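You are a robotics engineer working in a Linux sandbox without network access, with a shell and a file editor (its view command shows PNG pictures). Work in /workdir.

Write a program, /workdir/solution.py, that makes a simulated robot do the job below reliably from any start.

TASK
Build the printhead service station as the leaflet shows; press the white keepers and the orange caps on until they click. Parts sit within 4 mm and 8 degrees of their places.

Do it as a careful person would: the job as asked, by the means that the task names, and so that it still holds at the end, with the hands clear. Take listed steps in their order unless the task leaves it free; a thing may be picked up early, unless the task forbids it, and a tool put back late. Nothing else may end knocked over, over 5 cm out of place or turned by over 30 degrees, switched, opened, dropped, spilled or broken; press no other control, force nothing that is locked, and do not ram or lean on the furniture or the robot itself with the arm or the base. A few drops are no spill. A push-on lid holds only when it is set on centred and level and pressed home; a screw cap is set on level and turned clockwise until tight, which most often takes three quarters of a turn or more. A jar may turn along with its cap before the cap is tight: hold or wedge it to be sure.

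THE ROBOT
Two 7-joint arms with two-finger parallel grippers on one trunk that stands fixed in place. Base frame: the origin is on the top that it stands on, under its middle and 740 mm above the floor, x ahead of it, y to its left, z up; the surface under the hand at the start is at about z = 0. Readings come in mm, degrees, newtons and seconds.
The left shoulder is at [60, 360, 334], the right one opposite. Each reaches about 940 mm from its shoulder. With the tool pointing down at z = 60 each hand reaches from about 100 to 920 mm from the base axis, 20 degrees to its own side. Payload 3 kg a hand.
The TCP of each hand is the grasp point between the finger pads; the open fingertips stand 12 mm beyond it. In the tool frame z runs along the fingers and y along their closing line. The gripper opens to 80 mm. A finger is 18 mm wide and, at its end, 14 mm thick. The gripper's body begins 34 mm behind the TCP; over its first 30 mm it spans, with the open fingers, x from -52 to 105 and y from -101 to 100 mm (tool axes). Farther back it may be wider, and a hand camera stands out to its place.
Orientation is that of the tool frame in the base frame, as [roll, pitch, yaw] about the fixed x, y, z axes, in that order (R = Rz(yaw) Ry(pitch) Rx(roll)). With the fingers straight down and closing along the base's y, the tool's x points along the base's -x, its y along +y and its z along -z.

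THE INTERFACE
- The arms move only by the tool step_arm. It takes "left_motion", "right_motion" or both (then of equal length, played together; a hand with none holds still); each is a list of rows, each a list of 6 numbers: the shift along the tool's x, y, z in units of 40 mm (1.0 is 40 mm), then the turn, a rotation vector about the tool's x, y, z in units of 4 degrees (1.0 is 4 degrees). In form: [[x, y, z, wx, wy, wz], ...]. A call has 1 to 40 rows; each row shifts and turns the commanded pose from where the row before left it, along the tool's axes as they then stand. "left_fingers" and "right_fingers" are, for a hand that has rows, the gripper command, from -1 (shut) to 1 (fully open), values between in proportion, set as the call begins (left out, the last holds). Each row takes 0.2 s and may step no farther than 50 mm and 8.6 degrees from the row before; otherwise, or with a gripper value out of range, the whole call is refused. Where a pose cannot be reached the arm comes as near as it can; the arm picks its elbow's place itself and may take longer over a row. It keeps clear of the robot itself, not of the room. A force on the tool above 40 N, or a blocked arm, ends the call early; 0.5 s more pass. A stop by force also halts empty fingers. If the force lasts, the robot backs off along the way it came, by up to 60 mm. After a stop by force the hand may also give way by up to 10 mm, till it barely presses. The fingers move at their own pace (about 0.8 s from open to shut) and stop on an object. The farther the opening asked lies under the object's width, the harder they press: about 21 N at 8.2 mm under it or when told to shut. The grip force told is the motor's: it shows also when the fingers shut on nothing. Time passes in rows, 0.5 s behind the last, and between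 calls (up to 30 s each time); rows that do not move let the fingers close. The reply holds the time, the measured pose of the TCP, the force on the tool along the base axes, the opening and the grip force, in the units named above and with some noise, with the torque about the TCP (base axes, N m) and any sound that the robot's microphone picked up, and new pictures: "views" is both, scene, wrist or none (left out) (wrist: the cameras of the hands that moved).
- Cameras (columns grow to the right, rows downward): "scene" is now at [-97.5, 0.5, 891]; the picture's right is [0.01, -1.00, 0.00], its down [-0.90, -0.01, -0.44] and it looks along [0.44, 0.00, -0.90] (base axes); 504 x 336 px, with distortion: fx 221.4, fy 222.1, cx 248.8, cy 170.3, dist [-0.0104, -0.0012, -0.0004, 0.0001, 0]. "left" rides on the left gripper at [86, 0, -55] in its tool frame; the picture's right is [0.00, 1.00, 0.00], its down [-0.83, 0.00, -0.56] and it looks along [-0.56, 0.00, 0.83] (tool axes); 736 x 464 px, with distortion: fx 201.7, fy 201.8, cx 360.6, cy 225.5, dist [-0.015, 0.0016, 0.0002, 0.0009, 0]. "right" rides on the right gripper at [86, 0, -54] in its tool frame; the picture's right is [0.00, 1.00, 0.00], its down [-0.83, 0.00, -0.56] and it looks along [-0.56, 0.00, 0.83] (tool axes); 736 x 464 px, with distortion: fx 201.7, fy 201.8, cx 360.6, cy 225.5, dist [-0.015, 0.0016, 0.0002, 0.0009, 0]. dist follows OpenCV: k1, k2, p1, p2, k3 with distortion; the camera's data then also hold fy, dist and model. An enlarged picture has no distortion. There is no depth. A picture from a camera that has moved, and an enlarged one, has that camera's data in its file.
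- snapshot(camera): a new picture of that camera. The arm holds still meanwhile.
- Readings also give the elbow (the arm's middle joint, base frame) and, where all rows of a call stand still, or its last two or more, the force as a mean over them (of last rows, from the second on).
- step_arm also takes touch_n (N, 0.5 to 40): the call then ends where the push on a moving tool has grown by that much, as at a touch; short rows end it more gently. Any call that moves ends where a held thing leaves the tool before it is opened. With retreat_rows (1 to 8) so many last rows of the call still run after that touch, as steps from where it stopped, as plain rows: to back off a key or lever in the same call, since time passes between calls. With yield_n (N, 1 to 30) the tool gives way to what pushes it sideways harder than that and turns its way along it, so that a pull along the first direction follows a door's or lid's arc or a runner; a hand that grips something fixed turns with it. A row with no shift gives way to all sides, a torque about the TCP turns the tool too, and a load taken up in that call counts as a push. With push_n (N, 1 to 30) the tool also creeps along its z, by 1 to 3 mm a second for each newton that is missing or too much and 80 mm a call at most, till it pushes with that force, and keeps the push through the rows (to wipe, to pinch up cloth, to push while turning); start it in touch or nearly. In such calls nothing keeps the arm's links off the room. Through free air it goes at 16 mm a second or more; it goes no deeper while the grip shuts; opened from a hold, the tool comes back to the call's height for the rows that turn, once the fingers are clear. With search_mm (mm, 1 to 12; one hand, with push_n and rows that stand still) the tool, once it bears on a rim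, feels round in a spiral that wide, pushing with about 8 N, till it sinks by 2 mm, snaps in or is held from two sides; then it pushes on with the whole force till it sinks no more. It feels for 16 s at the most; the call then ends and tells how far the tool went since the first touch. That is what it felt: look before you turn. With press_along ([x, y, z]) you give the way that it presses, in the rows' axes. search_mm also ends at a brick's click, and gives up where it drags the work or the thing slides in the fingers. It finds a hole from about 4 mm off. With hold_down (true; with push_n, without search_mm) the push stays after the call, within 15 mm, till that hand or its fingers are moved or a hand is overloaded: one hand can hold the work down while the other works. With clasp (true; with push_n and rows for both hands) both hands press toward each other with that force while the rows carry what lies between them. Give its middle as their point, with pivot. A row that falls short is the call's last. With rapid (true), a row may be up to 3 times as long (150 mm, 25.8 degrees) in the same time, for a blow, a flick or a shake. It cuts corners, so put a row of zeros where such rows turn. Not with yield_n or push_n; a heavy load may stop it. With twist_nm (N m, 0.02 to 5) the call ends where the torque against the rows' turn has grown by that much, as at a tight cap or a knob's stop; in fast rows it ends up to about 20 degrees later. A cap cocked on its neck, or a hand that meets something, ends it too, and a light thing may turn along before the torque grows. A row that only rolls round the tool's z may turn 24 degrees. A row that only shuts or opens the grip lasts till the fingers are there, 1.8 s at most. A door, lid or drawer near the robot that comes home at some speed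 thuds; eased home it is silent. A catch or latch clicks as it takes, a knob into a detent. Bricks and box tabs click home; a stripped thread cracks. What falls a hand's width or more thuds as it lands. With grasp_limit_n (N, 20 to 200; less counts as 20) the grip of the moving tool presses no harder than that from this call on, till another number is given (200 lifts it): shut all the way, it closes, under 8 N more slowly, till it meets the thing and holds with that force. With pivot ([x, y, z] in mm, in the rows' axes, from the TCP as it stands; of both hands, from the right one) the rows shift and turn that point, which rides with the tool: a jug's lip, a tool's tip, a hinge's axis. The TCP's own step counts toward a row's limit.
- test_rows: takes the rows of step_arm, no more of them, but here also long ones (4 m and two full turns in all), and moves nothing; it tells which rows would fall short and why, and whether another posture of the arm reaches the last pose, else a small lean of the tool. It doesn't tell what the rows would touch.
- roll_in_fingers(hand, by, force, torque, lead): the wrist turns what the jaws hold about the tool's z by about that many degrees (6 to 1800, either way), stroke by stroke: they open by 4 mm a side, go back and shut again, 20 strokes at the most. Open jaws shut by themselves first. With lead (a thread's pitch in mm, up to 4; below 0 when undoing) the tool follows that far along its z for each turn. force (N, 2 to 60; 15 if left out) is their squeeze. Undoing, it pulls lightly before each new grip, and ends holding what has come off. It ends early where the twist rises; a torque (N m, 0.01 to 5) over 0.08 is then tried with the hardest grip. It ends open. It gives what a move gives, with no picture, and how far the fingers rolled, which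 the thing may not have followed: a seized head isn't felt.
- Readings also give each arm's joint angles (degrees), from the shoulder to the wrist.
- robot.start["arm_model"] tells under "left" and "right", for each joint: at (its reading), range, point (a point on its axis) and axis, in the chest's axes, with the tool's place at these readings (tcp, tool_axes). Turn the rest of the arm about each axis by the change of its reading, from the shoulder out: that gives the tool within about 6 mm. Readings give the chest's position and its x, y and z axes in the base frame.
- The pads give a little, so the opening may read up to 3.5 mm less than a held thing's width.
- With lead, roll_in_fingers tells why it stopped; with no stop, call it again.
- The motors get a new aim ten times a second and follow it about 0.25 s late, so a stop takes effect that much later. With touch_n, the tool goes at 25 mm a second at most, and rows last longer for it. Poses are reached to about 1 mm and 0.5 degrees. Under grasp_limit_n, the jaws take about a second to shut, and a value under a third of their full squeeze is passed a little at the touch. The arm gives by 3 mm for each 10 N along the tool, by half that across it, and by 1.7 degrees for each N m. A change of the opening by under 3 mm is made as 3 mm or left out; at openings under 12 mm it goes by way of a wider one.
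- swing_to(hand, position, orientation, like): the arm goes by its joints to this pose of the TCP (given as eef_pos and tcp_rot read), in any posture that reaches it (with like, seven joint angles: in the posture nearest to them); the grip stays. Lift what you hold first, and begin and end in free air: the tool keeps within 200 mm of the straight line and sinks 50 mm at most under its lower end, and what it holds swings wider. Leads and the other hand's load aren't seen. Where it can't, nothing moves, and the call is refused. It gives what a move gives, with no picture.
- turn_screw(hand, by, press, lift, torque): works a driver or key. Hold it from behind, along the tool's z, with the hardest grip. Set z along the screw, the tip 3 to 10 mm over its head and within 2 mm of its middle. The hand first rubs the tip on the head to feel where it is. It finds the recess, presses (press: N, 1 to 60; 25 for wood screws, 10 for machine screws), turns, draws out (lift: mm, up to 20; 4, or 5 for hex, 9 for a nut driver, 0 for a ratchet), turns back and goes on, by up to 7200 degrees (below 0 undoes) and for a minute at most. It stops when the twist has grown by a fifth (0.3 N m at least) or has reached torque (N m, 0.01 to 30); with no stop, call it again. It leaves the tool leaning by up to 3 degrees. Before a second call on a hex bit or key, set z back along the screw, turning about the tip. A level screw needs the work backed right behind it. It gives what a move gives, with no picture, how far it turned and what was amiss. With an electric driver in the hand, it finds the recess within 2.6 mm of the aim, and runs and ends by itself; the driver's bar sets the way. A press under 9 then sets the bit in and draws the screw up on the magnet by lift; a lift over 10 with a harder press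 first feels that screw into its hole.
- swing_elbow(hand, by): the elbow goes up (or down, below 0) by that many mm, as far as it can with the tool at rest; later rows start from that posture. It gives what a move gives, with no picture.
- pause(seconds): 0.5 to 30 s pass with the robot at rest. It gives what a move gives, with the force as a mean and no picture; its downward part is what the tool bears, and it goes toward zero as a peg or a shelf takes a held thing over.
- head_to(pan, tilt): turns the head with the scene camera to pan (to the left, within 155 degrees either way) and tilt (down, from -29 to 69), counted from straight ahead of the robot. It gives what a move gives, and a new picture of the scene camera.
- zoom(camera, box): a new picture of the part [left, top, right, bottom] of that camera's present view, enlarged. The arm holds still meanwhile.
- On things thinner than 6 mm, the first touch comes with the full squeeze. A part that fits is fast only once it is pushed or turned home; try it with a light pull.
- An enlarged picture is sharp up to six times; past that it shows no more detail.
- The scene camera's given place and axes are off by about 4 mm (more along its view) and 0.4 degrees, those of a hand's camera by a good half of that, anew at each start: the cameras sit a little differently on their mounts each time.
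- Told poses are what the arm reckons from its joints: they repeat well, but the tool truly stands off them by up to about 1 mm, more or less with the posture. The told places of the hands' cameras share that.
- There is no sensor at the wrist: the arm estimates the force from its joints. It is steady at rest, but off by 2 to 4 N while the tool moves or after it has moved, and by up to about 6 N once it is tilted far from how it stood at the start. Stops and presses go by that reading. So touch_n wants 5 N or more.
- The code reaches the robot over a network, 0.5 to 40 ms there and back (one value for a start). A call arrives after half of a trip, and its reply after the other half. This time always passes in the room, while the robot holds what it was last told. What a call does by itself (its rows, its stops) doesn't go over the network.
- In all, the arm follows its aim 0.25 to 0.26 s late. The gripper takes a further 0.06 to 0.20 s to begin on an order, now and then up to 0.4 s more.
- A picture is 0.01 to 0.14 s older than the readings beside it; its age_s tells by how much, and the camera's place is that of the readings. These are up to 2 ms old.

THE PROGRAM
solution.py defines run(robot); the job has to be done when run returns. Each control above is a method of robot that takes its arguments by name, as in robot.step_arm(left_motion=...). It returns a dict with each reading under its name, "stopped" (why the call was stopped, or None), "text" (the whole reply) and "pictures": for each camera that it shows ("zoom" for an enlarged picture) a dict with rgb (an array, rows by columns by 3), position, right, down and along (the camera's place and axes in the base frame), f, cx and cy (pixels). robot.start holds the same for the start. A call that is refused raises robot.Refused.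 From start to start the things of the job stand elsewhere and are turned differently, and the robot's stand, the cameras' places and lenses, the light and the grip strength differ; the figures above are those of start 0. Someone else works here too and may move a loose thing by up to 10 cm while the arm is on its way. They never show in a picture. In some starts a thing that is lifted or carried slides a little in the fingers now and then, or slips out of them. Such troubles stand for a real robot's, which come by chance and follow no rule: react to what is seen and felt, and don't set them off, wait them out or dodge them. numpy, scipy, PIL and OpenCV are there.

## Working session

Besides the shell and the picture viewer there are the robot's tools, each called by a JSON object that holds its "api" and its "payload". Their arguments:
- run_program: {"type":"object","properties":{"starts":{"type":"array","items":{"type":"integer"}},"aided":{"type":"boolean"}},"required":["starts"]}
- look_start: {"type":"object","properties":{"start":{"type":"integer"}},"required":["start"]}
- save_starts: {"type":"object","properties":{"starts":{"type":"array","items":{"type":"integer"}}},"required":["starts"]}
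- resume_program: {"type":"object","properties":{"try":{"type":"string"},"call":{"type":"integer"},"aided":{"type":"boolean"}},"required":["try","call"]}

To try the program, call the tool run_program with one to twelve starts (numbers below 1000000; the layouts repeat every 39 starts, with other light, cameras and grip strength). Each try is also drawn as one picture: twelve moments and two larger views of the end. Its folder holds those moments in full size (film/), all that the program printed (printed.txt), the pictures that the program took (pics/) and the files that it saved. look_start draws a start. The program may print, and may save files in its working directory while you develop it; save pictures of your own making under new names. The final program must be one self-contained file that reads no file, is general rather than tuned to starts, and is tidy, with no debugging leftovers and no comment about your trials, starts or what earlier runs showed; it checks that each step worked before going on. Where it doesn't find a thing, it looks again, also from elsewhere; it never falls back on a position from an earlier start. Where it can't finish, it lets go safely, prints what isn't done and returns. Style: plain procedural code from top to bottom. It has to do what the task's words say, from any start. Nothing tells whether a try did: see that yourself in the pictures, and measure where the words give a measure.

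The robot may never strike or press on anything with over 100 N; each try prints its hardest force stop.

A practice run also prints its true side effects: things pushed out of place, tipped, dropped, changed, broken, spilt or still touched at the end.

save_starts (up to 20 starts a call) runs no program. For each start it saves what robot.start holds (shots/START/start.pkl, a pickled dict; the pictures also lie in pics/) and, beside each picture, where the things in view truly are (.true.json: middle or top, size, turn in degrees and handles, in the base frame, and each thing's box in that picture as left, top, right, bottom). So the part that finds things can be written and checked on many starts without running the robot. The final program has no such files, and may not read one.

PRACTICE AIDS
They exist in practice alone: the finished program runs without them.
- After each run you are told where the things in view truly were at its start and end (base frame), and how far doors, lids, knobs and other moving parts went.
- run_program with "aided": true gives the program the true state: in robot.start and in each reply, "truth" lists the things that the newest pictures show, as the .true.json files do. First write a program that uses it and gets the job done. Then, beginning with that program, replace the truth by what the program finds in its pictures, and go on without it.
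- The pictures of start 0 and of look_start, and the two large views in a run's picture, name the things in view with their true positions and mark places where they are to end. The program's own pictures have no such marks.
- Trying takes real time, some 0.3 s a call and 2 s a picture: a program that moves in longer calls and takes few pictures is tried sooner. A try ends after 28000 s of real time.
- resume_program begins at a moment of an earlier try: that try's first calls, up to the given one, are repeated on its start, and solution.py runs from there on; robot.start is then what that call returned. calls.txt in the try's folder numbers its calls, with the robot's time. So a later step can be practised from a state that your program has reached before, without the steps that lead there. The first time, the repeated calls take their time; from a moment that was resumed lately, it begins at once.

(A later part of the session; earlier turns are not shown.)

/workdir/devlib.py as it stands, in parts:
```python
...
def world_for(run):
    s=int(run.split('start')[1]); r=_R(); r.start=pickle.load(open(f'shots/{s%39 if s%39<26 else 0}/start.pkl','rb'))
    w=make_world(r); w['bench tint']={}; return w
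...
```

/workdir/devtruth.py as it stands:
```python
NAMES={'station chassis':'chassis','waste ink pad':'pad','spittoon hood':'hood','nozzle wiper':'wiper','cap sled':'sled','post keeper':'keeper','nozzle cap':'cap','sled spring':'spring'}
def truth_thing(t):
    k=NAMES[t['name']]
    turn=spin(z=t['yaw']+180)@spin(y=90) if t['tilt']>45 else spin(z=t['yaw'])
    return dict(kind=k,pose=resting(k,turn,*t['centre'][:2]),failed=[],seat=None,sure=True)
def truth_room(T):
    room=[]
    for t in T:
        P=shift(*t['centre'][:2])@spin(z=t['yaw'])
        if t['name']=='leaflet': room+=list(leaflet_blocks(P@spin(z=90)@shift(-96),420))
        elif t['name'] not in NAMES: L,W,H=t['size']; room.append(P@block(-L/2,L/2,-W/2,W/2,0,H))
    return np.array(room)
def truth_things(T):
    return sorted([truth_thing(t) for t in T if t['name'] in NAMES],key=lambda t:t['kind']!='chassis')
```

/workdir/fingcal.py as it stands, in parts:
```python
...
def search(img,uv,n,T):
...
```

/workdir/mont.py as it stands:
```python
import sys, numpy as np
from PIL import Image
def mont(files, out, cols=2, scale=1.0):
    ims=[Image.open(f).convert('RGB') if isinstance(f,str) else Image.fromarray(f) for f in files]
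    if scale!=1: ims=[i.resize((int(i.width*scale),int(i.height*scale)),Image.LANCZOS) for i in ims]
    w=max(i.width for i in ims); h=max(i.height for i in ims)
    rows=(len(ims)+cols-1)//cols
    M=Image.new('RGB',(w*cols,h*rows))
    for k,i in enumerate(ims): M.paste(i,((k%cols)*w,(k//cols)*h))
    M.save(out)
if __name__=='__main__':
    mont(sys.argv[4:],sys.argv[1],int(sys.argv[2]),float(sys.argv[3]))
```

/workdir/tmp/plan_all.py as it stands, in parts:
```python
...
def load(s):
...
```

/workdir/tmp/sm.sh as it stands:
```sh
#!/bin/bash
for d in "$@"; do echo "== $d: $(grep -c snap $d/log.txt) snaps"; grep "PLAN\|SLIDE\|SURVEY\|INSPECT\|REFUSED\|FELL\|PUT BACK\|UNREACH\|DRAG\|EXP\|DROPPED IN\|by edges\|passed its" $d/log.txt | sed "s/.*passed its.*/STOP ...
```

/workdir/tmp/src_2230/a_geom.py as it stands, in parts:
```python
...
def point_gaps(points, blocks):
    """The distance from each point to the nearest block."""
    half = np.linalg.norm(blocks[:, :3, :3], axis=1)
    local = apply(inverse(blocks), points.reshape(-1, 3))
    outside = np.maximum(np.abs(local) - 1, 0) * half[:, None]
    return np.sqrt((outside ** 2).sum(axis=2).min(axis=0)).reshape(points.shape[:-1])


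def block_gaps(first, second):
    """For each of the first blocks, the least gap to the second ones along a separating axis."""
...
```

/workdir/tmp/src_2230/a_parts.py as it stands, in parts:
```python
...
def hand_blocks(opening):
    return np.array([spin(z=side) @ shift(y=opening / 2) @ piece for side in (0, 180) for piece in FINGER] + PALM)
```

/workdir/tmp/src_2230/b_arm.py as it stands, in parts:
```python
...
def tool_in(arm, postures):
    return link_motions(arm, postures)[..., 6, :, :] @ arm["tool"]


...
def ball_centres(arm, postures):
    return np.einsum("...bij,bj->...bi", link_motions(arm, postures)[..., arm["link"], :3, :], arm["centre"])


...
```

{"api": "run_program", "payload": {"starts": [47,84,50,52,57,60,66,67], "aided": true}}

```text
start 47: the program ran to its end; ended at 1140 s after 617 calls; force stops 0; side effects: none; picture: runs/043_start47/film.png
truly, at the start (base frame, mm): station chassis middle [259.0, 121.0, 21.0], turned 44.0 degrees; waste ink pad middle [228.0, 354.0, 14.0], turned 68.0 degrees; spittoon hood middle [383.0, 294.0, 17.0], turned -91.0 degrees; nozzle wiper middle [445.0, 197.0, 16.0], turned -157.0 degrees; nozzle wiper middle [431.0, 151.0, 16.0], turned -156.0 degrees; sled spring middle [222.0, 287.0, 10.0], turned -30.0 degrees; sled spring middle [261.0, -20.0, 10.0], turned -148.0 degrees; cap sled middle [436.0, -43.0, 6.0], turned -113.0 degrees; post keeper middle [229.0, -187.0, 7.0], turned -46.0 degrees; post keeper middle [187.0, -236.0, 7.0], turned -114.0 degrees; nozzle cap middle [303.0, -96.0, 7.0], turned -35.0 degrees; nozzle cap middle [297.0, -275.0, 7.0], turned 25.0 degrees; nozzle cap middle [386.0, -223.0, 7.0], turned -22.0 degrees; nozzle cap middle [224.0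, -58.0, 7.0], turned 83.0 degrees; pack of surface wipes middle [601.0, 495.0, 27.0], turned -83.0 degrees; leaflet middle [599.0, -11.0, 133.0], turned -93.0 degrees
truly, at the end (base frame, mm): station chassis middle [261.0, 122.0, 21.0], turned 44.0 degrees; waste ink pad middle [199.0, 62.0, 20.0], turned 44.0 degrees; spittoon hood middle [199.0, 62.0, 23.0], turned -135.0 degrees; nozzle wiper middle [224.0, 108.0, 22.0], turned -136.0 degrees; nozzle wiper middle [246.0, 85.0, 22.0], turned -136.0 degrees; sled spring middle [330.0, 189.0, 16.0], turned -126.0 degrees; cap sled middle [295.0, 155.0, 32.0], turned 45.0 degrees; post keeper middle [329.0, 189.0, 39.0], turned -46.0 degrees; post keeper middle [261.0, 122.0, 39.0], turned 63.0 degrees; nozzle cap middle [315.0, 175.0, 41.0], turned 45.0 degrees; nozzle cap middle [274.0, 135.0, 41.0], turned -136.0 degrees; nozzle cap middle [301.0, 162.0, 41.0], turned 45.0 degrees; nozzle cap middle [288.0, 148.0, 41.0], turned -135.0 degrees; pack of surface wipes middle [601.0, 495.0, 27.0], turned -83.0 degrees; sticky notes middle [601.0, -765.0, 5.0], turned -102.0 degrees

start 84: the program ran to its end; ended at 1081 s after 590 calls; force stops 0; side effects: none; picture: runs/043_start84/film.png
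truly, at the start (base frame, mm): station chassis middle [238.0, 165.0, 21.0], turned -75.0 degrees; waste ink pad middle [279.0, 402.0, 14.0], turned -2.0 degrees; spittoon hood middle [391.0, 338.0, 17.0], turned 28.0 degrees; nozzle wiper middle [419.0, 262.0, 16.0], turned -86.0 degrees; nozzle wiper middle [328.0, 551.0, 16.0], turned 22.0 degrees; sled spring middle [241.0, 329.0, 10.0], turned -51.0 degrees; sled spring middle [262.0, 576.0, 10.0], turned -96.0 degrees; cap sled middle [449.0, 115.0, 6.0], turned -92.0 degrees; post keeper middle [329.0, -149.0, 7.0], turned -144.0 degrees; post keeper middle [382.0, 160.0, 7.0], turned 152.0 degrees; nozzle cap middle [288.0, -157.0, 7.0], turned -79.0 degrees; nozzle cap middle [131.0, -59.0, 7.0], turned 166.0 degrees; nozzle cap middle [186.0, -93.0, 7.0], turned 66.0 degrees; nozzle cap middle [342.0, -4.0, 7.0], turned 129.0 degrees; leaflet middle [611.0, 99.0, 133.0], turned -91.0 degrees; pack of surface wipes middle [601.0, 595.0, 27.0], turned -83.0 degrees
truly, at the end (base frame, mm): station chassis middle [239.0, 166.0, 21.0], turned -75.0 degrees; waste ink pad middle [216.0, 249.0, 20.0], turned -75.0 degrees; spittoon hood middle [216.0, 249.0, 23.0], turned -74.0 degrees; nozzle wiper middle [214.0, 197.0, 22.0], turned -75.0 degrees; nozzle wiper middle [245.0, 205.0, 22.0], turned -75.0 degrees; sled spring middle [239.0, 166.0, 16.0], turned -89.0 degrees; sled spring middle [264.0, 75.0, 16.0], turned 167.0 degrees; cap sled middle [252.0, 120.0, 32.0], turned -75.0 degrees; post keeper middle [239.0, 166.0, 39.0], turned -141.0 degrees; post keeper middle [264.0, 73.0, 39.0], turned 145.0 degrees; nozzle cap middle [259.0, 92.0, 41.0], turned -75.0 degrees; nozzle cap middle [249.0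, 129.0, 41.0], turned 105.0 degrees; nozzle cap middle [244.0, 147.0, 41.0], turned -75.0 degrees; nozzle cap middle [254.0, 111.0, 41.0], turned 105.0 degrees; pack of surface wipes middle [601.0, 595.0, 27.0], turned -83.0 degrees; sticky notes middle [601.0, -665.0, 5.0], turned -102.0 degrees

start 50: the program ran to its end; ended at 696 s after 327 calls; force stops 0; side effects: none; picture: runs/043_start50/film.png
truly, at the start (base frame, mm): station chassis middle [251.0, 110.0, 21.0], turned 152.0 degrees; waste ink pad middle [208.0, 290.0, 14.0], turned -13.0 degrees; spittoon hood middle [445.0, 441.0, 17.0], turned 11.0 degrees; nozzle wiper middle [320.0, 325.0, 16.0], turned 177.0 degrees; nozzle wiper middle [455.0, 116.0, 16.0], turned -46.0 degrees; sled spring middle [261.0, -115.0, 10.0], turned 32.0 degrees; sled spring middle [474.0, 204.0, 10.0], turned 134.0 degrees; cap sled middle [357.0, -103.0, 6.0], turned -178.0 degrees; post keeper middle [490.0, -93.0, 7.0], turned 97.0 degrees; post keeper middle [326.0, -250.0, 7.0], turned -150.0 degrees; nozzle cap middle [170.0, -47.0, 7.0], turned 28.0 degrees; nozzle cap middle [371.0, -297.0, 7.0], turned 160.0 degrees; nozzle cap middle [186.0, -134.0, 7.0], turned -108.0 degrees; nozzle cap middle [446.0, 10.0, 7.0], turned 6.0 degrees; leaflet middle [610.0, 75.0, 133.0], turned -90.0 degrees; pack of surface wipes middle [601.0, 495.0, 27.0], turned -83.0 degrees
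truly, at the end (base frame, mm): station chassis middle [255.0, 107.0, 21.0], turned 152.0 degrees; waste ink pad middle [331.0, 67.0, 20.0], turned -28.0 degrees; spittoon hood middle [331.0, 66.0, 23.0], turned -28.0 degrees; nozzle wiper middle [294.0, 104.0, 22.0], turned 152.0 degrees; nozzle wiper middle [279.0, 76.0, 22.0], turned -28.0 degrees; sled spring middle [255.0, 107.0, 16.0], turned 106.0 degrees; cap sled middle [212.0, 129.0, 32.0], turned 152.0 degrees; post keeper middle [255.0, 107.0, 39.0], turned 114.0 degrees; post keeper middle [275.0, 109.0, 13.0], turned -68.0 degrees; nozzle cap middle [170.0, -47.0, 7.0], turned 28.0 degrees; nozzle cap middle [371.0, -297.0, 7.0], turned 160.0 degrees; nozzle cap middle [186.0, -134.0, 7.0], turned -108.0 degrees; nozzle cap middle [446.0, 10.0, 7.0], turned 6.0 degrees; pack of surface wipes middle [601.0, 495.0, 27.0], turned -83.0 degrees; sticky notes middle [601.0, -765.0, 5.0], turned -102.0 degrees
Not done: these parts are not in place: keeper, cap, cap, cap, cap

start 52: the program ran to its end; ended at 1602 s after 763 calls; force stops 0; side effects: none; picture: runs/043_start52/film.png
truly, at the start (base frame, mm): station chassis middle [313.0, -8.0, 21.0], turned -90.0 degrees; waste ink pad middle [322.0, 251.0, 14.0], turned 3.0 degrees; spittoon hood middle [160.0, 193.0, 17.0], turned -149.0 degrees; nozzle wiper middle [294.0, 360.0, 16.0], turned -107.0 degrees; nozzle wiper middle [434.0, -6.0, 16.0], turned 101.0 degrees; cap sled middle [458.0, -181.0, 6.0], turned -118.0 degrees; post keeper middle [185.0, -195.0, 7.0], turned 158.0 degrees; post keeper middle [338.0, -306.0, 7.0], turned 109.0 degrees; nozzle cap middle [386.0, -5.0, 7.0], turned 56.0 degrees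; nozzle cap middle [231.0, 1.0, 7.0], turned -121.0 degrees; nozzle cap middle [330.0, -208.0, 7.0], turned -175.0 degrees; nozzle cap middle [442.0, -94.0, 7.0], turned -87.0 degrees; leaflet middle [610.0, -25.0, 133.0], turned -90.0 degrees; pack of surface wipes middle [601.0, 395.0, 27.0], turned -83.0 degrees
truly, at the end (base frame, mm): station chassis middle [316.0, -8.0, 21.0], turned -89.0 degrees; waste ink pad middle [313.0, 77.0, 20.0], turned -89.0 degrees; spittoon hood middle [313.0, 78.0, 23.0], turned -89.0 degrees; nozzle wiper middle [299.0, 27.0, 22.0], turned -89.0 degrees; nozzle wiper middle [331.0, 28.0, 22.0], turned 91.0 degrees; cap sled middle [317.0, -56.0, 32.0], turned -89.0 degrees; post keeper middle [316.0, -8.0, 39.0], turned -178.0 degrees; post keeper middle [318.0, -104.0, 39.0], turned -14.0 degrees; nozzle cap middle [317.0, -66.0, 41.0], turned 91.0 degrees; nozzle cap middle [316.0, -47.0, 41.0], turned 92.0 degrees; nozzle cap middle [316.0, -28.0, 41.0], turned 92.0 degrees; nozzle cap middle [317.0, -85.0, 41.0], turned 91.0 degrees; pack of surface wipes middle [601.0, 395.0, 27.0], turned -83.0 degrees; mug middle [601.0, 785.0, 48.0], turned -125.0 degrees

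start 57: the program ran to its end; ended at 944 s after 410 calls; force stops 0; side effects: none; picture: runs/043_start57/film.png
truly, at the start (base frame, mm): station chassis middle [144.0, 80.0, 21.0], turned 96.0 degrees; waste ink pad middle [447.0, 287.0, 14.0], turned 91.0 degrees; spittoon hood middle [252.0, 421.0, 17.0], turned -177.0 degrees; nozzle wiper middle [330.0, 311.0, 16.0], turned -72.0 degrees; nozzle wiper middle [365.0, 86.0, 16.0], turned -174.0 degrees; sled spring middle [347.0, 152.0, 10.0], turned -89.0 degrees; sled spring middle [446.0, -49.0, 10.0], turned -147.0 degrees; cap sled middle [349.0, -239.0, 6.0], turned 92.0 degrees; post keeper middle [394.0, 174.0, 7.0], turned -115.0 degrees; nozzle cap middle [358.0, 22.0, 7.0], turned -58.0 degrees; nozzle cap middle [333.0, -80.0, 7.0], turned 22.0 degrees; nozzle cap middle [158.0, -210.0, 7.0], turned -147.0 degrees; nozzle cap middle [415.0, -243.0, 7.0], turned -127.0 degrees; pack of surface wipes middle [601.0, 495.0, 27.0], turned -83.0 degrees; leaflet middle [610.0, 75.0, 133.0], turned -90.0 degrees
truly, at the end (base frame, mm): station chassis middle [147.0, 82.0, 21.0], turned 95.0 degrees; waste ink pad middle [153.0, -4.0, 20.0], turned -85.0 degrees; spittoon hood middle [154.0, -4.0, 23.0], turned 95.0 degrees; nozzle wiper middle [165.0, 47.0, 22.0], turned -85.0 degrees; nozzle wiper middle [134.0, 44.0, 22.0], turned -86.0 degrees; sled spring middle [146.0, 81.0, 16.0], turned 24.0 degrees; cap sled middle [143.0, 130.0, 32.0], turned 94.0 degrees; post keeper middle [129.0, 73.0, 13.0], turned -65.0 degrees; post keeper middle [147.0, 82.0, 39.0], turned -177.0 degrees; nozzle cap middle [358.0, 22.0, 7.0], turned -58.0 degrees; nozzle cap middle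 [333.0, -80.0, 7.0], turned 22.0 degrees; nozzle cap middle [158.0, -210.0, 7.0], turned -147.0 degrees; nozzle cap middle [415.0, -243.0, 7.0], turned -127.0 degrees; pack of surface wipes middle [601.0, 495.0, 27.0], turned -83.0 degrees; sticky notes middle [601.0, -765.0, 5.0], turned -102.0 degrees
Not done: these parts are not in place: keeper, cap, cap, cap, cap

start 60: the program ran to its end; ended at 1267 s after 664 calls; force stops 1, the hardest at 40 N; side effects: none; picture: runs/043_start60/film.png
truly, at the start (base frame, mm): station chassis middle [147.0, 167.0, 21.0], turned 164.0 degrees; spittoon hood middle [358.0, 346.0, 17.0], turned -161.0 degrees; nozzle wiper middle [305.0, 202.0, 16.0], turned -64.0 degrees; sled spring middle [392.0, 171.0, 10.0], turned -39.0 degrees; cap sled middle [294.0, -180.0, 6.0], turned 108.0 degrees; nozzle cap middle [327.0, -337.0, 7.0], turned 155.0 degrees; nozzle cap middle [146.0, -148.0, 7.0], turned -65.0 degrees; nozzle cap middle [400.0, -285.0, 7.0], turned -68.0 degrees; nozzle cap middle [258.0, 44.0, 7.0], turned -162.0 degrees; leaflet middle [546.0, 31.0, 133.0], turned -88.0 degrees; pack of surface wipes middle [551.0, 445.0, 27.0], turned -83.0 degrees
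truly, at the end (base frame, mm): station chassis middle [145.0, 157.0, 21.0], turned 173.0 degrees; waste ink pad middle [230.0, 147.0, 20.0], turned -7.0 degrees; spittoon hood middle [230.0, 146.0, 23.0], turned 173.0 degrees; nozzle wiper middle [179.0, 137.0, 22.0], turned -7.0 degrees; nozzle wiper middle [182.0, 169.0, 22.0], turned -7.0 degrees; sled spring middle [50.0, 169.0, 16.0], turned 89.0 degrees; cap sled middle [97.0, 163.0, 32.0], turned -7.0 degrees; post keeper middle [71.0, 159.0, 13.0], turned 32.0 degrees; nozzle cap middle [327.0, -337.0, 7.0], turned 155.0 degrees; nozzle cap middle [146.0, -148.0, 7.0], turned -65.0 degrees; nozzle cap middle [400.0, -285.0, 7.0], turned -68.0 degrees; nozzle cap middle [258.0, 44.0, 7.0], turned -162.0 degrees; pack of surface wipes middle [551.0, 445.0, 27.0], turned -83.0 degrees
Not done: these parts are not in place: keeper, cap, cap, cap, cap

start 66: the program ran to its end; ended at 1097 s after 573 calls; force stops 0; side effects: none; picture: runs/043_start66/film.png
truly, at the start (base frame, mm): station chassis middle [354.0, 207.0, 21.0], turned -67.0 degrees; waste ink pad middle [152.0, 536.0, 14.0], turned -133.0 degrees; spittoon hood middle [455.0, 453.0, 17.0], turned -144.0 degrees; nozzle wiper middle [295.0, 463.0, 16.0], turned 20.0 degrees; nozzle wiper middle [229.0, 364.0, 16.0], turned -151.0 degrees; sled spring middle [364.0, 419.0, 10.0], turned -20.0 degrees; sled spring middle [458.0, 47.0, 10.0], turned -8.0 degrees; cap sled middle [192.0, 85.0, 6.0], turned 78.0 degrees; post keeper middle [193.0, -9.0, 7.0], turned 69.0 degrees; post keeper middle [257.0, 57.0, 7.0], turned 138.0 degrees; nozzle cap middle [381.0, 370.0, 7.0], turned -77.0 degrees; nozzle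 cap middle [215.0, -53.0, 7.0], turned 142.0 degrees; nozzle cap middle [335.0, -170.0, 7.0], turned 21.0 degrees; nozzle cap middle [397.0, -191.0, 7.0], turned -94.0 degrees; leaflet middle [608.0, 143.0, 133.0], turned -90.0 degrees; pack of surface wipes middle [601.0, 595.0, 27.0], turned -83.0 degrees
truly, at the end (base frame, mm): station chassis middle [354.0, 208.0, 21.0], turned -67.0 degrees; waste ink pad middle [321.0, 287.0, 20.0], turned 113.0 degrees; spittoon hood middle [321.0, 288.0, 23.0], turned -67.0 degrees; nozzle wiper middle [326.0, 236.0, 22.0], turned -67.0 degrees; nozzle wiper middle [356.0, 247.0, 22.0], turned -67.0 degrees; sled spring middle [391.0, 121.0, 16.0], turned -111.0 degrees; sled spring middle [356.0, 209.0, 16.0], turned 13.0 degrees; cap sled middle [373.0, 164.0, 32.0], turned 113.0 degrees; post keeper middle [391.0, 120.0, 39.0], turned -21.0 degrees; post keeper middle [354.0, 208.0, 39.0], turned -176.0 degrees; nozzle cap middle [362.0, 190.0, 41.0], turned -67.0 degrees; nozzle cap middle [377.0, 155.0, 41.0], turned 113.0 degrees; nozzle cap middle [369.0, 173.0, 41.0], turned -67.0 degrees; nozzle cap middle [384.0, 138.0, 41.0], turned -67.0 degrees; pack of surface wipes middle [601.0, 595.0, 27.0], turned -83.0 degrees; sticky notes middle [601.0, -665.0, 5.0], turned -102.0 degrees

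start 67: the program ran to its end; ended at 718 s after 331 calls; force stops 0; side effects: none; picture: runs/043_start67/film.png
truly, at the start (base frame, mm): station chassis middle [239.0, -19.0, 21.0], turned 12.0 degrees; waste ink pad middle [161.0, 223.0, 14.0], turned 34.0 degrees; spittoon hood middle [248.0, 380.0, 17.0], turned 37.0 degrees; nozzle wiper middle [148.0, 68.0, 16.0], turned 106.0 degrees; nozzle wiper middle [452.0, 53.0, 16.0], turned 13.0 degrees; sled spring middle [387.0, -1.0, 10.0], turned -26.0 degrees; sled spring middle [384.0, 136.0, 10.0], turned 53.0 degrees; cap sled middle [227.0, -382.0, 6.0], turned 153.0 degrees; post keeper middle [253.0, -265.0, 7.0], turned -89.0 degrees; post keeper middle [414.0, -357.0, 7.0], turned -18.0 degrees; nozzle cap middle [457.0, -97.0, 7.0], turned -55.0 degrees; nozzle cap middle [305.0, -156.0, 7.0], turned -68.0 degrees; nozzle cap middle [390.0, -81.0, 7.0], turned -173.0 degrees; nozzle cap middle [533.0, -221.0, 7.0], turned 29.0 degrees; leaflet middle [600.0, 61.0, 133.0], turned -87.0 degrees; pack of surface wipes middle [601.0, 445.0, 27.0], turned -83.0 degrees
truly, at the end (base frame, mm): station chassis middle [240.0, -19.0, 21.0], turned 12.0 degrees; waste ink pad middle [157.0, -37.0, 20.0], turned 12.0 degrees; spittoon hood middle [156.0, -37.0, 23.0], turned 12.0 degrees; nozzle wiper middle [209.0, -42.0, 22.0], turned 12.0 degrees; nozzle wiper middle [202.0, -11.0, 22.0], turned -168.0 degrees; sled spring middle [333.0, 0.0, 16.0], turned -14.0 degrees; sled spring middle [241.0, -20.0, 16.0], turned 20.0 degrees; cap sled middle [287.0, -9.0, 32.0], turned -168.0 degrees; post keeper middle [240.0, -19.0, 39.0], turned -54.0 degrees; post keeper middle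 [225.0, -39.0, 13.0], turned -7.0 degrees; nozzle cap middle [457.0, -97.0, 7.0], turned -55.0 degrees; nozzle cap middle [305.0, -156.0, 7.0], turned -68.0 degrees; nozzle cap middle [390.0, -81.0, 7.0], turned -173.0 degrees; nozzle cap middle [533.0, -221.0, 7.0], turned 29.0 degrees; pack of surface wipes middle [601.0, 445.0, 27.0], turned -83.0 degrees
Not done: these parts are not in place: keeper, cap, cap, cap, cap
```

```bash
cd /workdir; N=150 tmp/sm.sh runs/043_start* | sed 's/SLIDE keeper None;//g; s/SURVEY;pad.*sled [LR] -1 36;keeper/...keeper/' | cut -c1-1100
```

```text
== runs/043_start47: 6 snaps
SURVEY;pad R -1 36;EXP seatdrop pad [1.25 1.75];FELL;DROPPED IN False;pad R -1 36;hood R -1 65;EXP seatdrop hood [ 1.07 -0.33;FELL;DROPPED IN True;spring R -1 12;EXP seatdrop spring [-0.3  -0.;FELL;Ispring 110;Ispring 30;spring R 0 12;spring R -1 12;spring R -1 12;wiper R -1 24;EXP seatdrop wiper [1.13 0.25];FELL;Iwiper 110;Iwiper 30;wiper R 0 24;wiper R -1 24;wiper R -1 12;sled R -1 36;EXP seatdrop sled [ 0.09 -0.55;FELL;DROPPED IN True;keeper L -1 14;EXP seatdrop keeper [-0.77  0.;FELL;DROPPED IN False;keeper R -1 14;keeper R -1 14;Icap 30;cap L 1 28;cap L 0 28;cap R -1 28;EXP seatdrop cap [ 0.53 -1.18];FELL;DROPPED IN False;cap R -1 28;Icap 30;cap L 0 28;cap R -1 28;Icap 30;cap L 0 28;cap R -1 28;Icap 30;cap R 0 28;cap R -1 28;
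== runs/043_start50: 1 snaps
...keeper L -1 14;EXP drop keeper [24.2  0.3  0.;FELL;Ikeeper 110;Ikeeper 30;keeper R -1 14;SURVEY;Ikeeper 30;keeper None;SURVEY;keeper None;SURVEY;keeper None;SURVEY;keeper None;SURVEY;keeper None;SURVEY;keeper None;SURVEY;TOO MANY SURVEYS;keeper None;SURVEY;TOO MANY SURVEYS;keeper None;
== runs/043_start52: 6 snaps
...keeper L -1 14;EXP drop keeper [ -9.34 -15.61;FELL;Ikeeper 110;Ikeeper 30;keeper L 0 14;Ikeeper 110;Ikeeper 30;keeper L -1 14;SURVEY;Ikeeper 30;SURVEY;Ikeeper 30;keeper L -1 14;Ikeeper 110;Ikeeper 30;keeper L 1 20;keeper R 0 14;keeper R 0 14;keeper R -1 14;EXP drop keeper [ 7.58 10.04  ;FELL;Ikeeper 110;SURVEY;Ikeeper 30;keeper L 1 19;keeper L 0 14;keeper L 0 14;keeper L -1 14;Icap 30;cap L 0 28;cap L -1 28;EXP drop cap [-43.89  -2.85   ;FELL;Icap 110;Icap 30;cap L -1 28;Icap 30;cap L 1 28;cap R 0 28;cap R -1 28;EXP drop cap [-23.07  12.05   ;FELL;DROPPED IN False;cap R -1 28;Icap 30;cap R 1 18;cap R 0 28;cap R -1 28;EXP drop cap [10.94  3.39  0. ;FELL;DROPPED IN False;cap L -1 28;Icap 30;cap L 0 28;cap L -1 28;
== runs/043_start57: 1 snaps
...keeper R -1 14;EXP seatdrop keeper [-11.91  -;FELL;Ikeeper 110;Ikeeper 30;keeper None;keeper L -1 14;keeper None;SURVEY;keeper None;SURVEY;keeper None;SURVEY;Ikeeper 30;keeper None;SURVEY;Ikeeper 30;keeper None;SURVEY;Ikeeper 30;keeper None;SURVEY;Ikeeper 30;keeper None;SURVEY;TOO MANY SURVEYS;keeper None;
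== runs/043_start60: 1 snaps
SURVEY;DRAG {cost: np.float6431.61837;...keeper R -1 14;EXP seatdrop keeper [10.69 -7.;FELL;Ikeeper 110;Ikeeper 30;keeper R 1 17;keeper R -1 14;keeper R 0 14;keeper R -1 14;REF;EXP seatdrop keeper [-11.79  -;FELL;REF;REF;REF;REF;REF;Ikeeper 110;REF;REF;REF;REF;REF;REF;REF;REF;REF;SURVEY;Ikeeper 30;SURVEY;Ikeeper 30;SURVEY;Ikeeper 30;STOP;SURVEY;SURVEY;Ikeeper 30;SURVEY;TOO MANY SURVEYS;SURVEY;TOO MANY SURVEYS;SURVEY;TOO MANY SURVEYS;SURVEY;TOO MANY SURVEYS;SURVEY;TOO MANY SURVEYS;SURVEY;TOO MANY SURVEYS;SURVEY;TOO MANY SURVEYS;
== runs/043_start66: 6 snaps
...keeper R -1 14;keeper R -1 14;Icap 30;cap R -1 28;Icap 30;cap R 0 28;REF;cap R -1 28;Icap 30;cap R 0 28;cap R -1 28;Icap 30;cap R 0 28;cap R -1 28;
== runs/043_start67: 1 snaps
...keeper R -1 14;EXP seatdrop keeper [-14.79 -2;FELL;Ikeeper 110;Ikeeper 30;keeper None;keeper L -1 14;keeper None;SURVEY;keeper None;SURVEY;keeper None;SURVEY;keeper None;SURVEY;keeper None;SURVEY;keeper None;SURVEY;keeper None;SURVEY;TOO MANY SURVEYS;keeper None;
== runs/043_start84: 6 snaps
SURVEY;pad R -1 36;EXP seatdrop pad [-3.94 -1.53];FELL;DROPPED IN False;pad R -1 36;hood R -1 65;EXP seatdrop hood [-1.86 -1.78;FELL;DROPPED IN False;hood R -1 49;spring R -1 12;EXP seatdrop spring [-2.5  1.8;FELL;DROPPED IN True;spring L -1 12;wiper R -1 24;EXP seatdrop wiper [2.03 0.22];FELL;DROPPED IN True;wiper L -1 12;sled L 0 45;sled R -1 36;EXP seatdrop sled [-1.38 -2.26;FELL;DROPPED IN True;keeper R -1 14;EXP seatdrop keeper [1.64 1.79;FELL;Ikeeper 110;Ikeeper 30;keeper R 0 14;keeper R -1 14;keeper R -1 14;Icap 30;cap L 1 28;cap L 0 28;cap R -1 28;EXP seatdrop cap [ 4.63 -5.15];FELL;Icap 110;Icap 30;cap R -1 28;Icap 30;cap R 0 28;cap R -1 28;Icap 30;cap R 0 28;cap R -1 28;Icap 30;cap L 0 28;cap R -1 28;
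```

```bash
cd /workdir && python3 - <<'E'
import glob,re,os
for f in sorted(glob.glob('runs/0*/log.txt')):
    L=open(f).read().split('\n'); 
    for i,l in enumerate(L):
        if 'left the tool' in l or l.strip()=='FELL':
            if l.strip()=='FELL' and any('left the tool' in x for x in L[max(0,i-8):i]): continue
            j=next((k for k in range(i,-1,-1) if L[k].strip().startswith('took')),None)
            if j is None or any('EXP' in x for x in L[j:i]): continue
            p=next((L[k].strip() for k in range(j,-1,-1) if 'PLAN' in L[k]),'')
            calls=[x.split() for x in L[j-1:i+1] if re.match(r'\s*\d+\s+\d+\.\d (step|swing)',x)]
            t=[float(c[1]) for c in calls]
            print(f[5:-8],p[5:32],'calls',' '.join(c[2][:2] for c in calls[1:]),'dt',[round(x-t[0],1) for x in t[-2:]], re.search(r'\[.*?\]',' '.join(calls[-1])).group(0), 'row' if 'in row' in l else '')
E
```

```text
011_start13 cap ('right', False) calls st sw sw dt [3.6, 5.5] [205.2, 186.1, 84.3] 
015_start1 hood ('left', True) calls st sw dt [1.5, 3.2] [314.5, 486.8, 95.3] 
015_start13 pad ('right', True) calls st sw dt [1.5, 4.0] [318.8, 110.5, 96.3] 
016_start13 wiper ('right', True) calls st sw sw dt [4.0, 5.9] [310.4, 89.5, 119.6] 
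016_start13 cap ('right', False) calls st sw dt [1.6, 3.8] [401.8, 297.3, 185.7] 
019_start12 pad ('right', -1) calls st sw dt [1.6, 2.8] [247.4, 103.5, 106.5] 
019_start12 spring ('left', -1) calls st sw dt [1.5, 2.7] [403.6, -126.8, 88.3] 
020_start17 hood ('right', -1) calls st dt [0.0, 1.7] [317.3, 174.5, 105.8] row
020_start17 cap ('left', 0) calls st sw dt [1.5, 3.3] [397.9, 31.0, 109.6] 
020_start4 cap ('right', 0) calls st sw dt [1.6, 5.3] [329.0, 6.0, 121.1] 
026_start0 hood ('right', -1) calls st dt [0.0, 1.4] [94.0, 148.9, 92.5] row
026_start23 wiper ('left', -1) calls st sw dt [1.5, 2.8] [309.4, -15.1, 103.9] 
034_start1 spring ('right', -1, 12) calls st sw dt [1.5, 2.7] [396.7, 199.2, 88.3] 
035_start16 hood ('left', -1, 65) calls st sw dt [1.8, 4.6] [300.2, 474.4, 110.8] 
035_start16 cap ('left', 0, 28) calls st sw sw dt [3.9, 6.3] [359.5, -211.7, 162.6] 
035_start18 wiper ('right', -1, 12) calls st sw sw dt [4.2, 5.2] [435.0, 112.8, 173.4] 
035_start20 spring ('left', -1, 12) calls st sw sw st st st dt [6.6, 8.0] [200.0, -67.6, 59.6] row
035_start20 spring ('left', -1, 12) calls st sw sw st st st st st st st st st st st st st dt [18.7, 19.5] [203.0, -68.5, 68.6] 
035_start20 spring ('left', -1, 12) calls st dt [0.0, 1.5] [328.5, 32.0, 88.6] row
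035_start23 keeper ('left', -1, 14) calls st dt [0.0, 1.5] [309.3, -95.1, 84.7] row
035_start23 keeper ('left', 1, 14) calls st sw sw sw st st dt [8.8, 10.7] [331.0, -120.0, 32.5] row
035_start59 spring ('left', -1, 12) calls st sw dt [1.5, 3.2] [321.7, -106.2, 112.4] 
035_start63 spring ('left', -1, 12) calls st dt [0.0, 1.5] [150.6, -157.0, 86.0] row
035_start63 cap ('right', 0, 28) calls st dt [0.0, 2.0] [418.0, -415.3, 81.1] row
036_start16 sled ('left', -1, 36) calls st dt [0.0, 1.6] [164.8, -148.1, 78.6] row
036_start16 cap ('left', -1, 28) calls st dt [0.0, 1.1] [202.6, -182.3, 67.1] row
036_start20 cap ('left', 1, 18) calls st sw dt [1.5, 2.9] [405.4, -252.3, 138.2] 
036_start20 cap ('left', 0, 28) calls st sw sw sw dt [5.7, 7.0] [357.1, -7.5, 93.0] 
036_start46 hood ('right', -1, 65) calls st dt [0.0, 1.4] [380.2, -19.9, 93.0] row
036_start46 keeper ('left', -1, 14) calls st dt [0.0, 1.2] [338.8, -99.4, 69.2] row
036_start46 cap ('left', 1, 28) calls st sw sw dt [4.2, 5.3] [454.0, -112.0, 219.0] 
039_start120 keeper ('left', -1, 14) calls st dt [0.0, 1.2] [234.3, 50.2, 66.4] row
039_start120 cap ('left', 0, 28) calls st dt [0.0, 1.3] [382.7, 111.9, 69.9] row
039_start26 keeper ('left', -1, 14) calls st dt [0.0, 1.4] [352.2, -300.3, 81.5] row
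043_start57 sled ('right', -1, 36) calls st sw sw dt [4.1, 5.7] [219.4, 85.9, 178.9] 
```

```bash
cd /workdir && grep -n "" runs/043_start60/log.txt | grep -B14 -A6 "passed its" | cut -c1-260; echo; grep -n "" runs/043_start60/log.txt | grep -A34 "EXP seatdrop keeper \[-11" | cut -c1-200
```

```text
738:      seen station [145.17 156.16  21.  ] [0. 0. 1.] 1.61 0.77 | [(1.61, 0.77), (1.2, 0.5)]
739:      seen station [569.05 445.83  21.  ] [-0.  0.  1.] 1.0 0.48 | [(1.0, 0.47)]
740:      seen station [ 552.   -622.24   21.  ] [-0.  0.  1.] 1.09 0.44 | [(1.08, 0.41)]
741:      seen station [552.85 669.73  21.  ] [-0.  0.  1.] 1.15 0.55 | [(1.12, 0.49)]
742:      seen keeper [612.48 278.11   7.  ] [ 1.  0. -0.] 1.12 0.41 | [(1.09, 0.34), (1.07, 0.36), (0.66, 0.34)]
743:      seen keeper [ 630.73 -127.11    7.  ] [ 1. -0.  0.] 1.07 0.5 | [(1.01, 0.39), (0.95, 0.43), (0.6, 0.4)]
744:      seen keeper [ 277.44 -591.12    7.  ] [ 1. -0.  0.] -0.26 0.32 | [(-0.45, 0.32), (-0.58, 0.5), (-0.68, 0.43)]
745:      seen keeper [ 294.09 -597.39    7.  ] [ 1. -0. -0.] 0.53 0.55 | [(-0.24, 0.39), (-0.62, 0.39), (-0.65, 0.39)]
746:      seen cap [ 325.64 -337.51    6.5 ] [ 1. -0.  0.] 1.49 0.84 | [(1.49, 0.83), (1.38, 0.85), (0.93, 0.63), (0.66, 0.47), (0.64, 0.46)]
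747:      seen cap [ 398.29 -285.44    6.5 ] [ 1.  0. -0.] 1.39 0.73 | [(1.39, 0.73), (1.34, 0.83), (1.09, 0.61), (0.64, 0.5)]
748:      seen cap [258.07  43.25   6.5 ] [ 1. -0.  0.] 1.48 0.84 | [(1.48, 0.83), (1.3, 0.72), (0.97, 0.66), (0.61, 0.46), (0.52, 0.54)]
749:      seen cap [ 144.93 -148.07    6.5 ] [-1.  0.  0.] 1.49 0.84 | [(1.49, 0.84), (1.28, 0.74), (1.15, 0.67), (0.32, 0.46)]
750:    INSPECT keeper 30
751: 2148  988.3 swing r  [439.6, 216.5, 262.9] F [0.6, 1.7, -0.8] w 80.1 [ 44  27  18  94 -23  58 -20]
752: 2151  990.6 swing r  [483.2, 276.0, 106.5] F [-0.4, 2.6, 0.7] w 80.1 [ 58  49   3  82 -49  42 -81] stops so far: 1, the hardest at 40 N stopped (right hand): the force on the tool passed its limit at 40 N (the readings are from after the stop); the comman
753: 2155  992.6 swing r  [482.4, 276.4, 156.9] F [-0.2, 0.9, -2.6] w 80.1 [ 54  44   8  84 -50  46 -83] stops so far: 1, the hardest at 40 N
754: 2157  994.6 swing r  [407.3, 103.1, 266.7] F [1.4, -0.1, -3.5] w 80.1 [ 33  16  21 107  -2  69 -30] stops so far: 1, the hardest at 40 N
755: 2159  996.2 swing r  [469.0, -158.7, 212.9] F [-0.2, 0.8, -2.8] w 80.1 [ 11   3  12 132   8  62   3] stops so far: 1, the hardest at 40 N
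756: 2161  997.8 swing r  [429.7, -520.0, 329.9] F [-0.3, 1.7, -3.5] w 80.1 [-18 -25  -5 145  -2  60  -1] stops so far: 1, the hardest at 40 N
757: 2164 1000.6 swing l  [428.4, 432.3, 175.8] F [-1.1, -1.7, -0.1] w 79.9 [ -6 -12 -11 158  27  39  10] stops so far: 1, the hardest at 40 N
758: 2166 1002.4 swing l  [495.9, 385.4, 151.9] F [-1.2, -1.5, -1.2] w 79.9 [  3  -1  -8 152  74  27  24] stops so far: 1, the hardest at 40 N

462:    EXP seatdrop keeper [-11.79  -7.35]
463: 1317  596.2 step_ r {'right_fingers': -0.5525} [38.3, 159.6, 70.0] F [-0.7, 1.1, -2.3] w 18.0 
464: 1319  597.5 step_ r  [38.4, 159.8, 124.7] F [-2.9, -0.5, -1.6] w 18.0 
465: 1320  598.9 step_ r {'right_fingers': -1.0} [38.3, 159.8, 124.6] F [-2.9, -0.6, -1.3] w 0.0 
466: 1321  600.0 step_ r {'right_fingers': -1.0} [38.3, 159.8, 124.6] F [-3.2, -0.7, -1.4] w 0.0 
467:    FELL
468: 1337  605.1 swing r  [69.7, 132.8, 161.9] F [-0.2, 1.4, -1.6] w 0.0 [  8  41  80 135 -54  52   6]
469: 1339  607.0 step_ r {'right_fingers': 1.0} [69.7, 132.8, 161.8] F [-0.2, 1.4, -1.6] w 80.1 
470:    view 68
471: 1344  609.1 swing r  [84.8, 137.9, 133.6] F [0.8, 0.7, -0.5] w 80.1 [ 16  31  66 135 -32  38  50]
472:REFUSED swing_to it found no way there; nothing moved right [-10. 167. 142.] [ 30  32  62 132 -14  33 100] from [ 16  31  66 135 -32  38  50]
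473:REFUSED swing_to it found no way there; nothing moved right [-10. 167. 192.] [ 21  29  72 131 -11  39 100] from [ 16  31  66 135 -32  38  50]
474: 1349  611.5 swing r  [288.2, 113.0, 112.4] F [0.1, 0.0, -1.0] w 80.1 [ 11  29  50 129 -25  39  94]
475:REFUSED swing_to it found no way there; nothing moved right [-10. 167. 142.] [ 30  32  62 132 -14  33 100] from [ 11  29  50 129 -25  39  94]
476: 1351  613.0 swing r  [449.7, 12.8, 127.5] F [-0.6, 1.7, -0.7] w 80.1 [ 10  20  34 130 -35  33  67]
477:REFUSED swing_to it found no way there; nothing moved right [-10. 167. 142.] [ 30  32  62 132 -14  33 100] from [ 10  20  34 130 -35  33  67]
478: 1355  616.0 swing r  [317.2, 127.9, 141.7] F [0.9, 2.6, 0.6] w 80.1 [ 27  20  36 130 -44  33 -10]
479:REFUSED swing_to it found no way there; nothing moved right [152. 197. 157.] [ 45  19  38 129 -53  34 -86] from [ 27  20  36 130 -44  33 -10]
480: 1359  618.6 swing r  [199.6, 142.0, 173.8] F [-0.1, 2.5, -1.8] w 80.1 [ 46  11  32 133 -42  43 -67]
481: 1360  619.7 swing r  [101.7, 197.6, 142.0] F [0.2, 1.6, -3.1] w 80.1 [ 54  20  34 129 -54  34 -80]
482:    view 69
483:    station [ 0.13 -0.41 -0.08 -0.01  0.   -0.14] 0.77
484:    station [ 0.06  0.77  0.03  0.01  0.02 -0.06] 0.71
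485:    SEAT? keeper [ 4.24 -0.01  7.49 -0.27  0.18 -0.  ] 0.3 0.07 True
486:    INSPECT keeper 110
487: 1375  625.9 swing r  [171.7, 103.3, 118.9] F [-1.1, 2.1, -2.2] w 80.1 [ 14  29  66 137 -68  53 -51]
488: 1376  627.3 swing r  [72.9, 139.5, 124.9] F [1.5, -0.8, -0.9] w 80.1 [ 13  46  74 133 -61  52 -21]
489:    view 70
490: 1382  629.7 swing r  [110.9, 106.7, 118.5] F [-1.4, 1.2, -0.8] w 80.1 [ 23  21  62 142 -69  39 -40]
491: 1385  631.7 swing r  [68.3, 211.6, 104.7] F [-0.5, 0.3, -1.1] w 80.1 [ 47  30  39 127 -71  26 -96]
492:    view 71
493: 1390  633.5 swing r  [118.1, 211.5, 120.0] F [-1.1, 1.6, -2.5] w 80.1 [  41   28   40  128  -67   24 -104]
494: 1392  635.5 swing r  [170.8, 103.3, 119.4] F [-0.4, 1.7, -1.5] w 80.1 [ 14  29  66 137 -68  53 -51]
495: 1395  637.9 swing r  [77.7, 120.1, 103.0] F [0.6, 0.4, -1.5] w 80.1 [ 18  41  68 133 -56  52  21]
496:REFUSED swing_to it found no way there; nothing moved right [-14. 130. 105.] [ 20  57  72 129 -47  53  94] from [ 18  41  68 133 -56  52  21]
```

```bash
cd /workdir && sed -n 715,737p runs/043_start60/log.txt | grep -v seen | cut -c1-100 | tail -5; python3 - <<'E'
exec(open('/workdir/devlib.py').read())
run='runs/043_start60'
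fs=sorted(glob.glob(run+'/v*.pkl')); last=None
for f in fs:
    d=pickle.load(open(f,'rb')); r=d['room']
    key=np.round(r[:, :3,3]).tolist()
    if key!=last: print(f[-8:],round(d['time']),[(np.round(b[:3,3]).tolist(),np.round(np.linalg.norm(b[:3,:3],axis=0)).tolist()) for b in r[[0,*range(2,len(r))]]]); last=key
    if 980<d['time']<1010: R=r; T=d['truth']
w=world_for(run); 
q=np.array([[58,49,3,82,-49,42,-81.]]); arm=w['arms']['right']
for t in T:
    if t['name'] in('leaflet','pack of surface wipes'): print({k:v for k,v in t.items() if k!='box'})
c=ball_centres(arm,q)[0]; g=point_gaps(c,R)-arm['radius']; print(np.c_[arm['link'],c,g][np.argsort(g)[:5]])
tool=tool_in(arm,q)[0]; print(tool.round(2)); print(block_gaps(tool@hand_blocks(80),R))
E
```

```text
    view 146
    view 147
 2113  968.2 swing r  [399.4, 10.6, 399.3] F [-0.7, -0.5, -1.5] w 80.1 [ 21  -4  22 112  11  83  40]
    view 148
    view 149
v001.pkl 9 [([564.0, 0.0, 118.0], [30.0, 350.0, 165.0])]
v013.pkl 64 [([570.0, 33.0, 118.0], [30.0, 216.0, 165.0]), ([558.0, 468.0, 28.0], [62.0, 98.0, 28.0])]
v022.pkl 116 [([570.0, 33.0, 118.0], [30.0, 216.0, 165.0]), ([558.0, 466.0, 28.0], [62.0, 100.0, 28.0])]
v083.pkl 707 [([570.0, 33.0, 118.0], [30.0, 216.0, 165.0]), ([558.0, 464.0, 28.0], [62.0, 102.0, 28.0])]
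v095.pkl 744 [([570.0, 43.0, 118.0], [30.0, 226.0, 165.0]), ([582.0, 494.0, 28.0], [62.0, 68.0, 28.0])]
v103.pkl 797 [([571.0, 44.0, 118.0], [30.0, 226.0, 165.0]), ([582.0, 494.0, 28.0], [62.0, 68.0, 28.0])]
v115.pkl 853 [([562.0, 86.0, 118.0], [30.0, 226.0, 165.0]), ([558.0, 466.0, 28.0], [62.0, 100.0, 28.0])]
v127.pkl 901 [([562.0, 86.0, 118.0], [30.0, 226.0, 165.0]), ([582.0, 494.0, 28.0], [62.0, 68.0, 28.0])]
v138.pkl 952 [([561.0, 86.0, 118.0], [30.0, 226.0, 165.0]), ([558.0, 466.0, 28.0], [62.0, 100.0, 28.0])]
v150.pkl 1004 [([561.0, 88.0, 118.0], [30.0, 228.0, 165.0]), ([582.0, 494.0, 28.0], [62.0, 68.0, 28.0])]
v161.pkl 1052 [([566.0, 88.0, 118.0], [30.0, 226.0, 165.0]), ([562.0, 466.0, 28.0], [62.0, 100.0, 28.0])]
v173.pkl 1090 [([566.0, 88.0, 118.0], [30.0, 226.0, 165.0]), ([582.0, 494.0, 28.0], [62.0, 68.0, 28.0])]
v181.pkl 1135 [([567.0, 88.0, 118.0], [30.0, 226.0, 165.0]), ([582.0, 494.0, 28.0], [62.0, 68.0, 28.0])]
v189.pkl 1157 [([566.0, 88.0, 118.0], [30.0, 226.0, 165.0]), ([562.0, 466.0, 28.0], [62.0, 100.0, 28.0])]
v201.pkl 1193 [([566.0, 88.0, 118.0], [30.0, 226.0, 165.0]), ([582.0, 492.0, 28.0], [62.0, 66.0, 28.0])]
v209.pkl 1244 [([567.0, 88.0, 118.0], [30.0, 226.0, 165.0]), ([582.0, 492.0, 28.0], [62.0, 66.0, 28.0])]
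{'name': 'pack of surface wipes', 'centre': [551.0, 445.0, 27.0], 'size': [215.0, 112.0, 53.0], 'yaw': -83.0, 'tilt': 0, 'foot_top_z': [0.0, 53.0]}
{'name': 'leaflet', 'centre': [542.0, 74.0, 133.0], 'size': [420.0, 193.0, 265.0], 'yaw': -88.0, 'tilt': 0, 'foot_top_z': [0.0, 265.0]}
[[  6.   481.81 324.68 120.47   8.1 ]
 [  6.   479.26 279.79 118.79   8.25]
 [  6.   476.7  234.89 117.12  11.13]
 [  6.   505.4  274.68 215.77  30.69]
 [  6.   448.56 315.69 170.41  47.74]]
[[  0.84  -0.06   0.55 483.62]
 [ -0.07  -1.     0.   279.79]
 [  0.54  -0.04  -0.84 112.09]
 [  0.     0.     0.     1.  ]]
[10.95 27.98 42.06  6.21 29.3  36.78 43.21 47.63 66.44 31.69 31.71 37.1 ]
```

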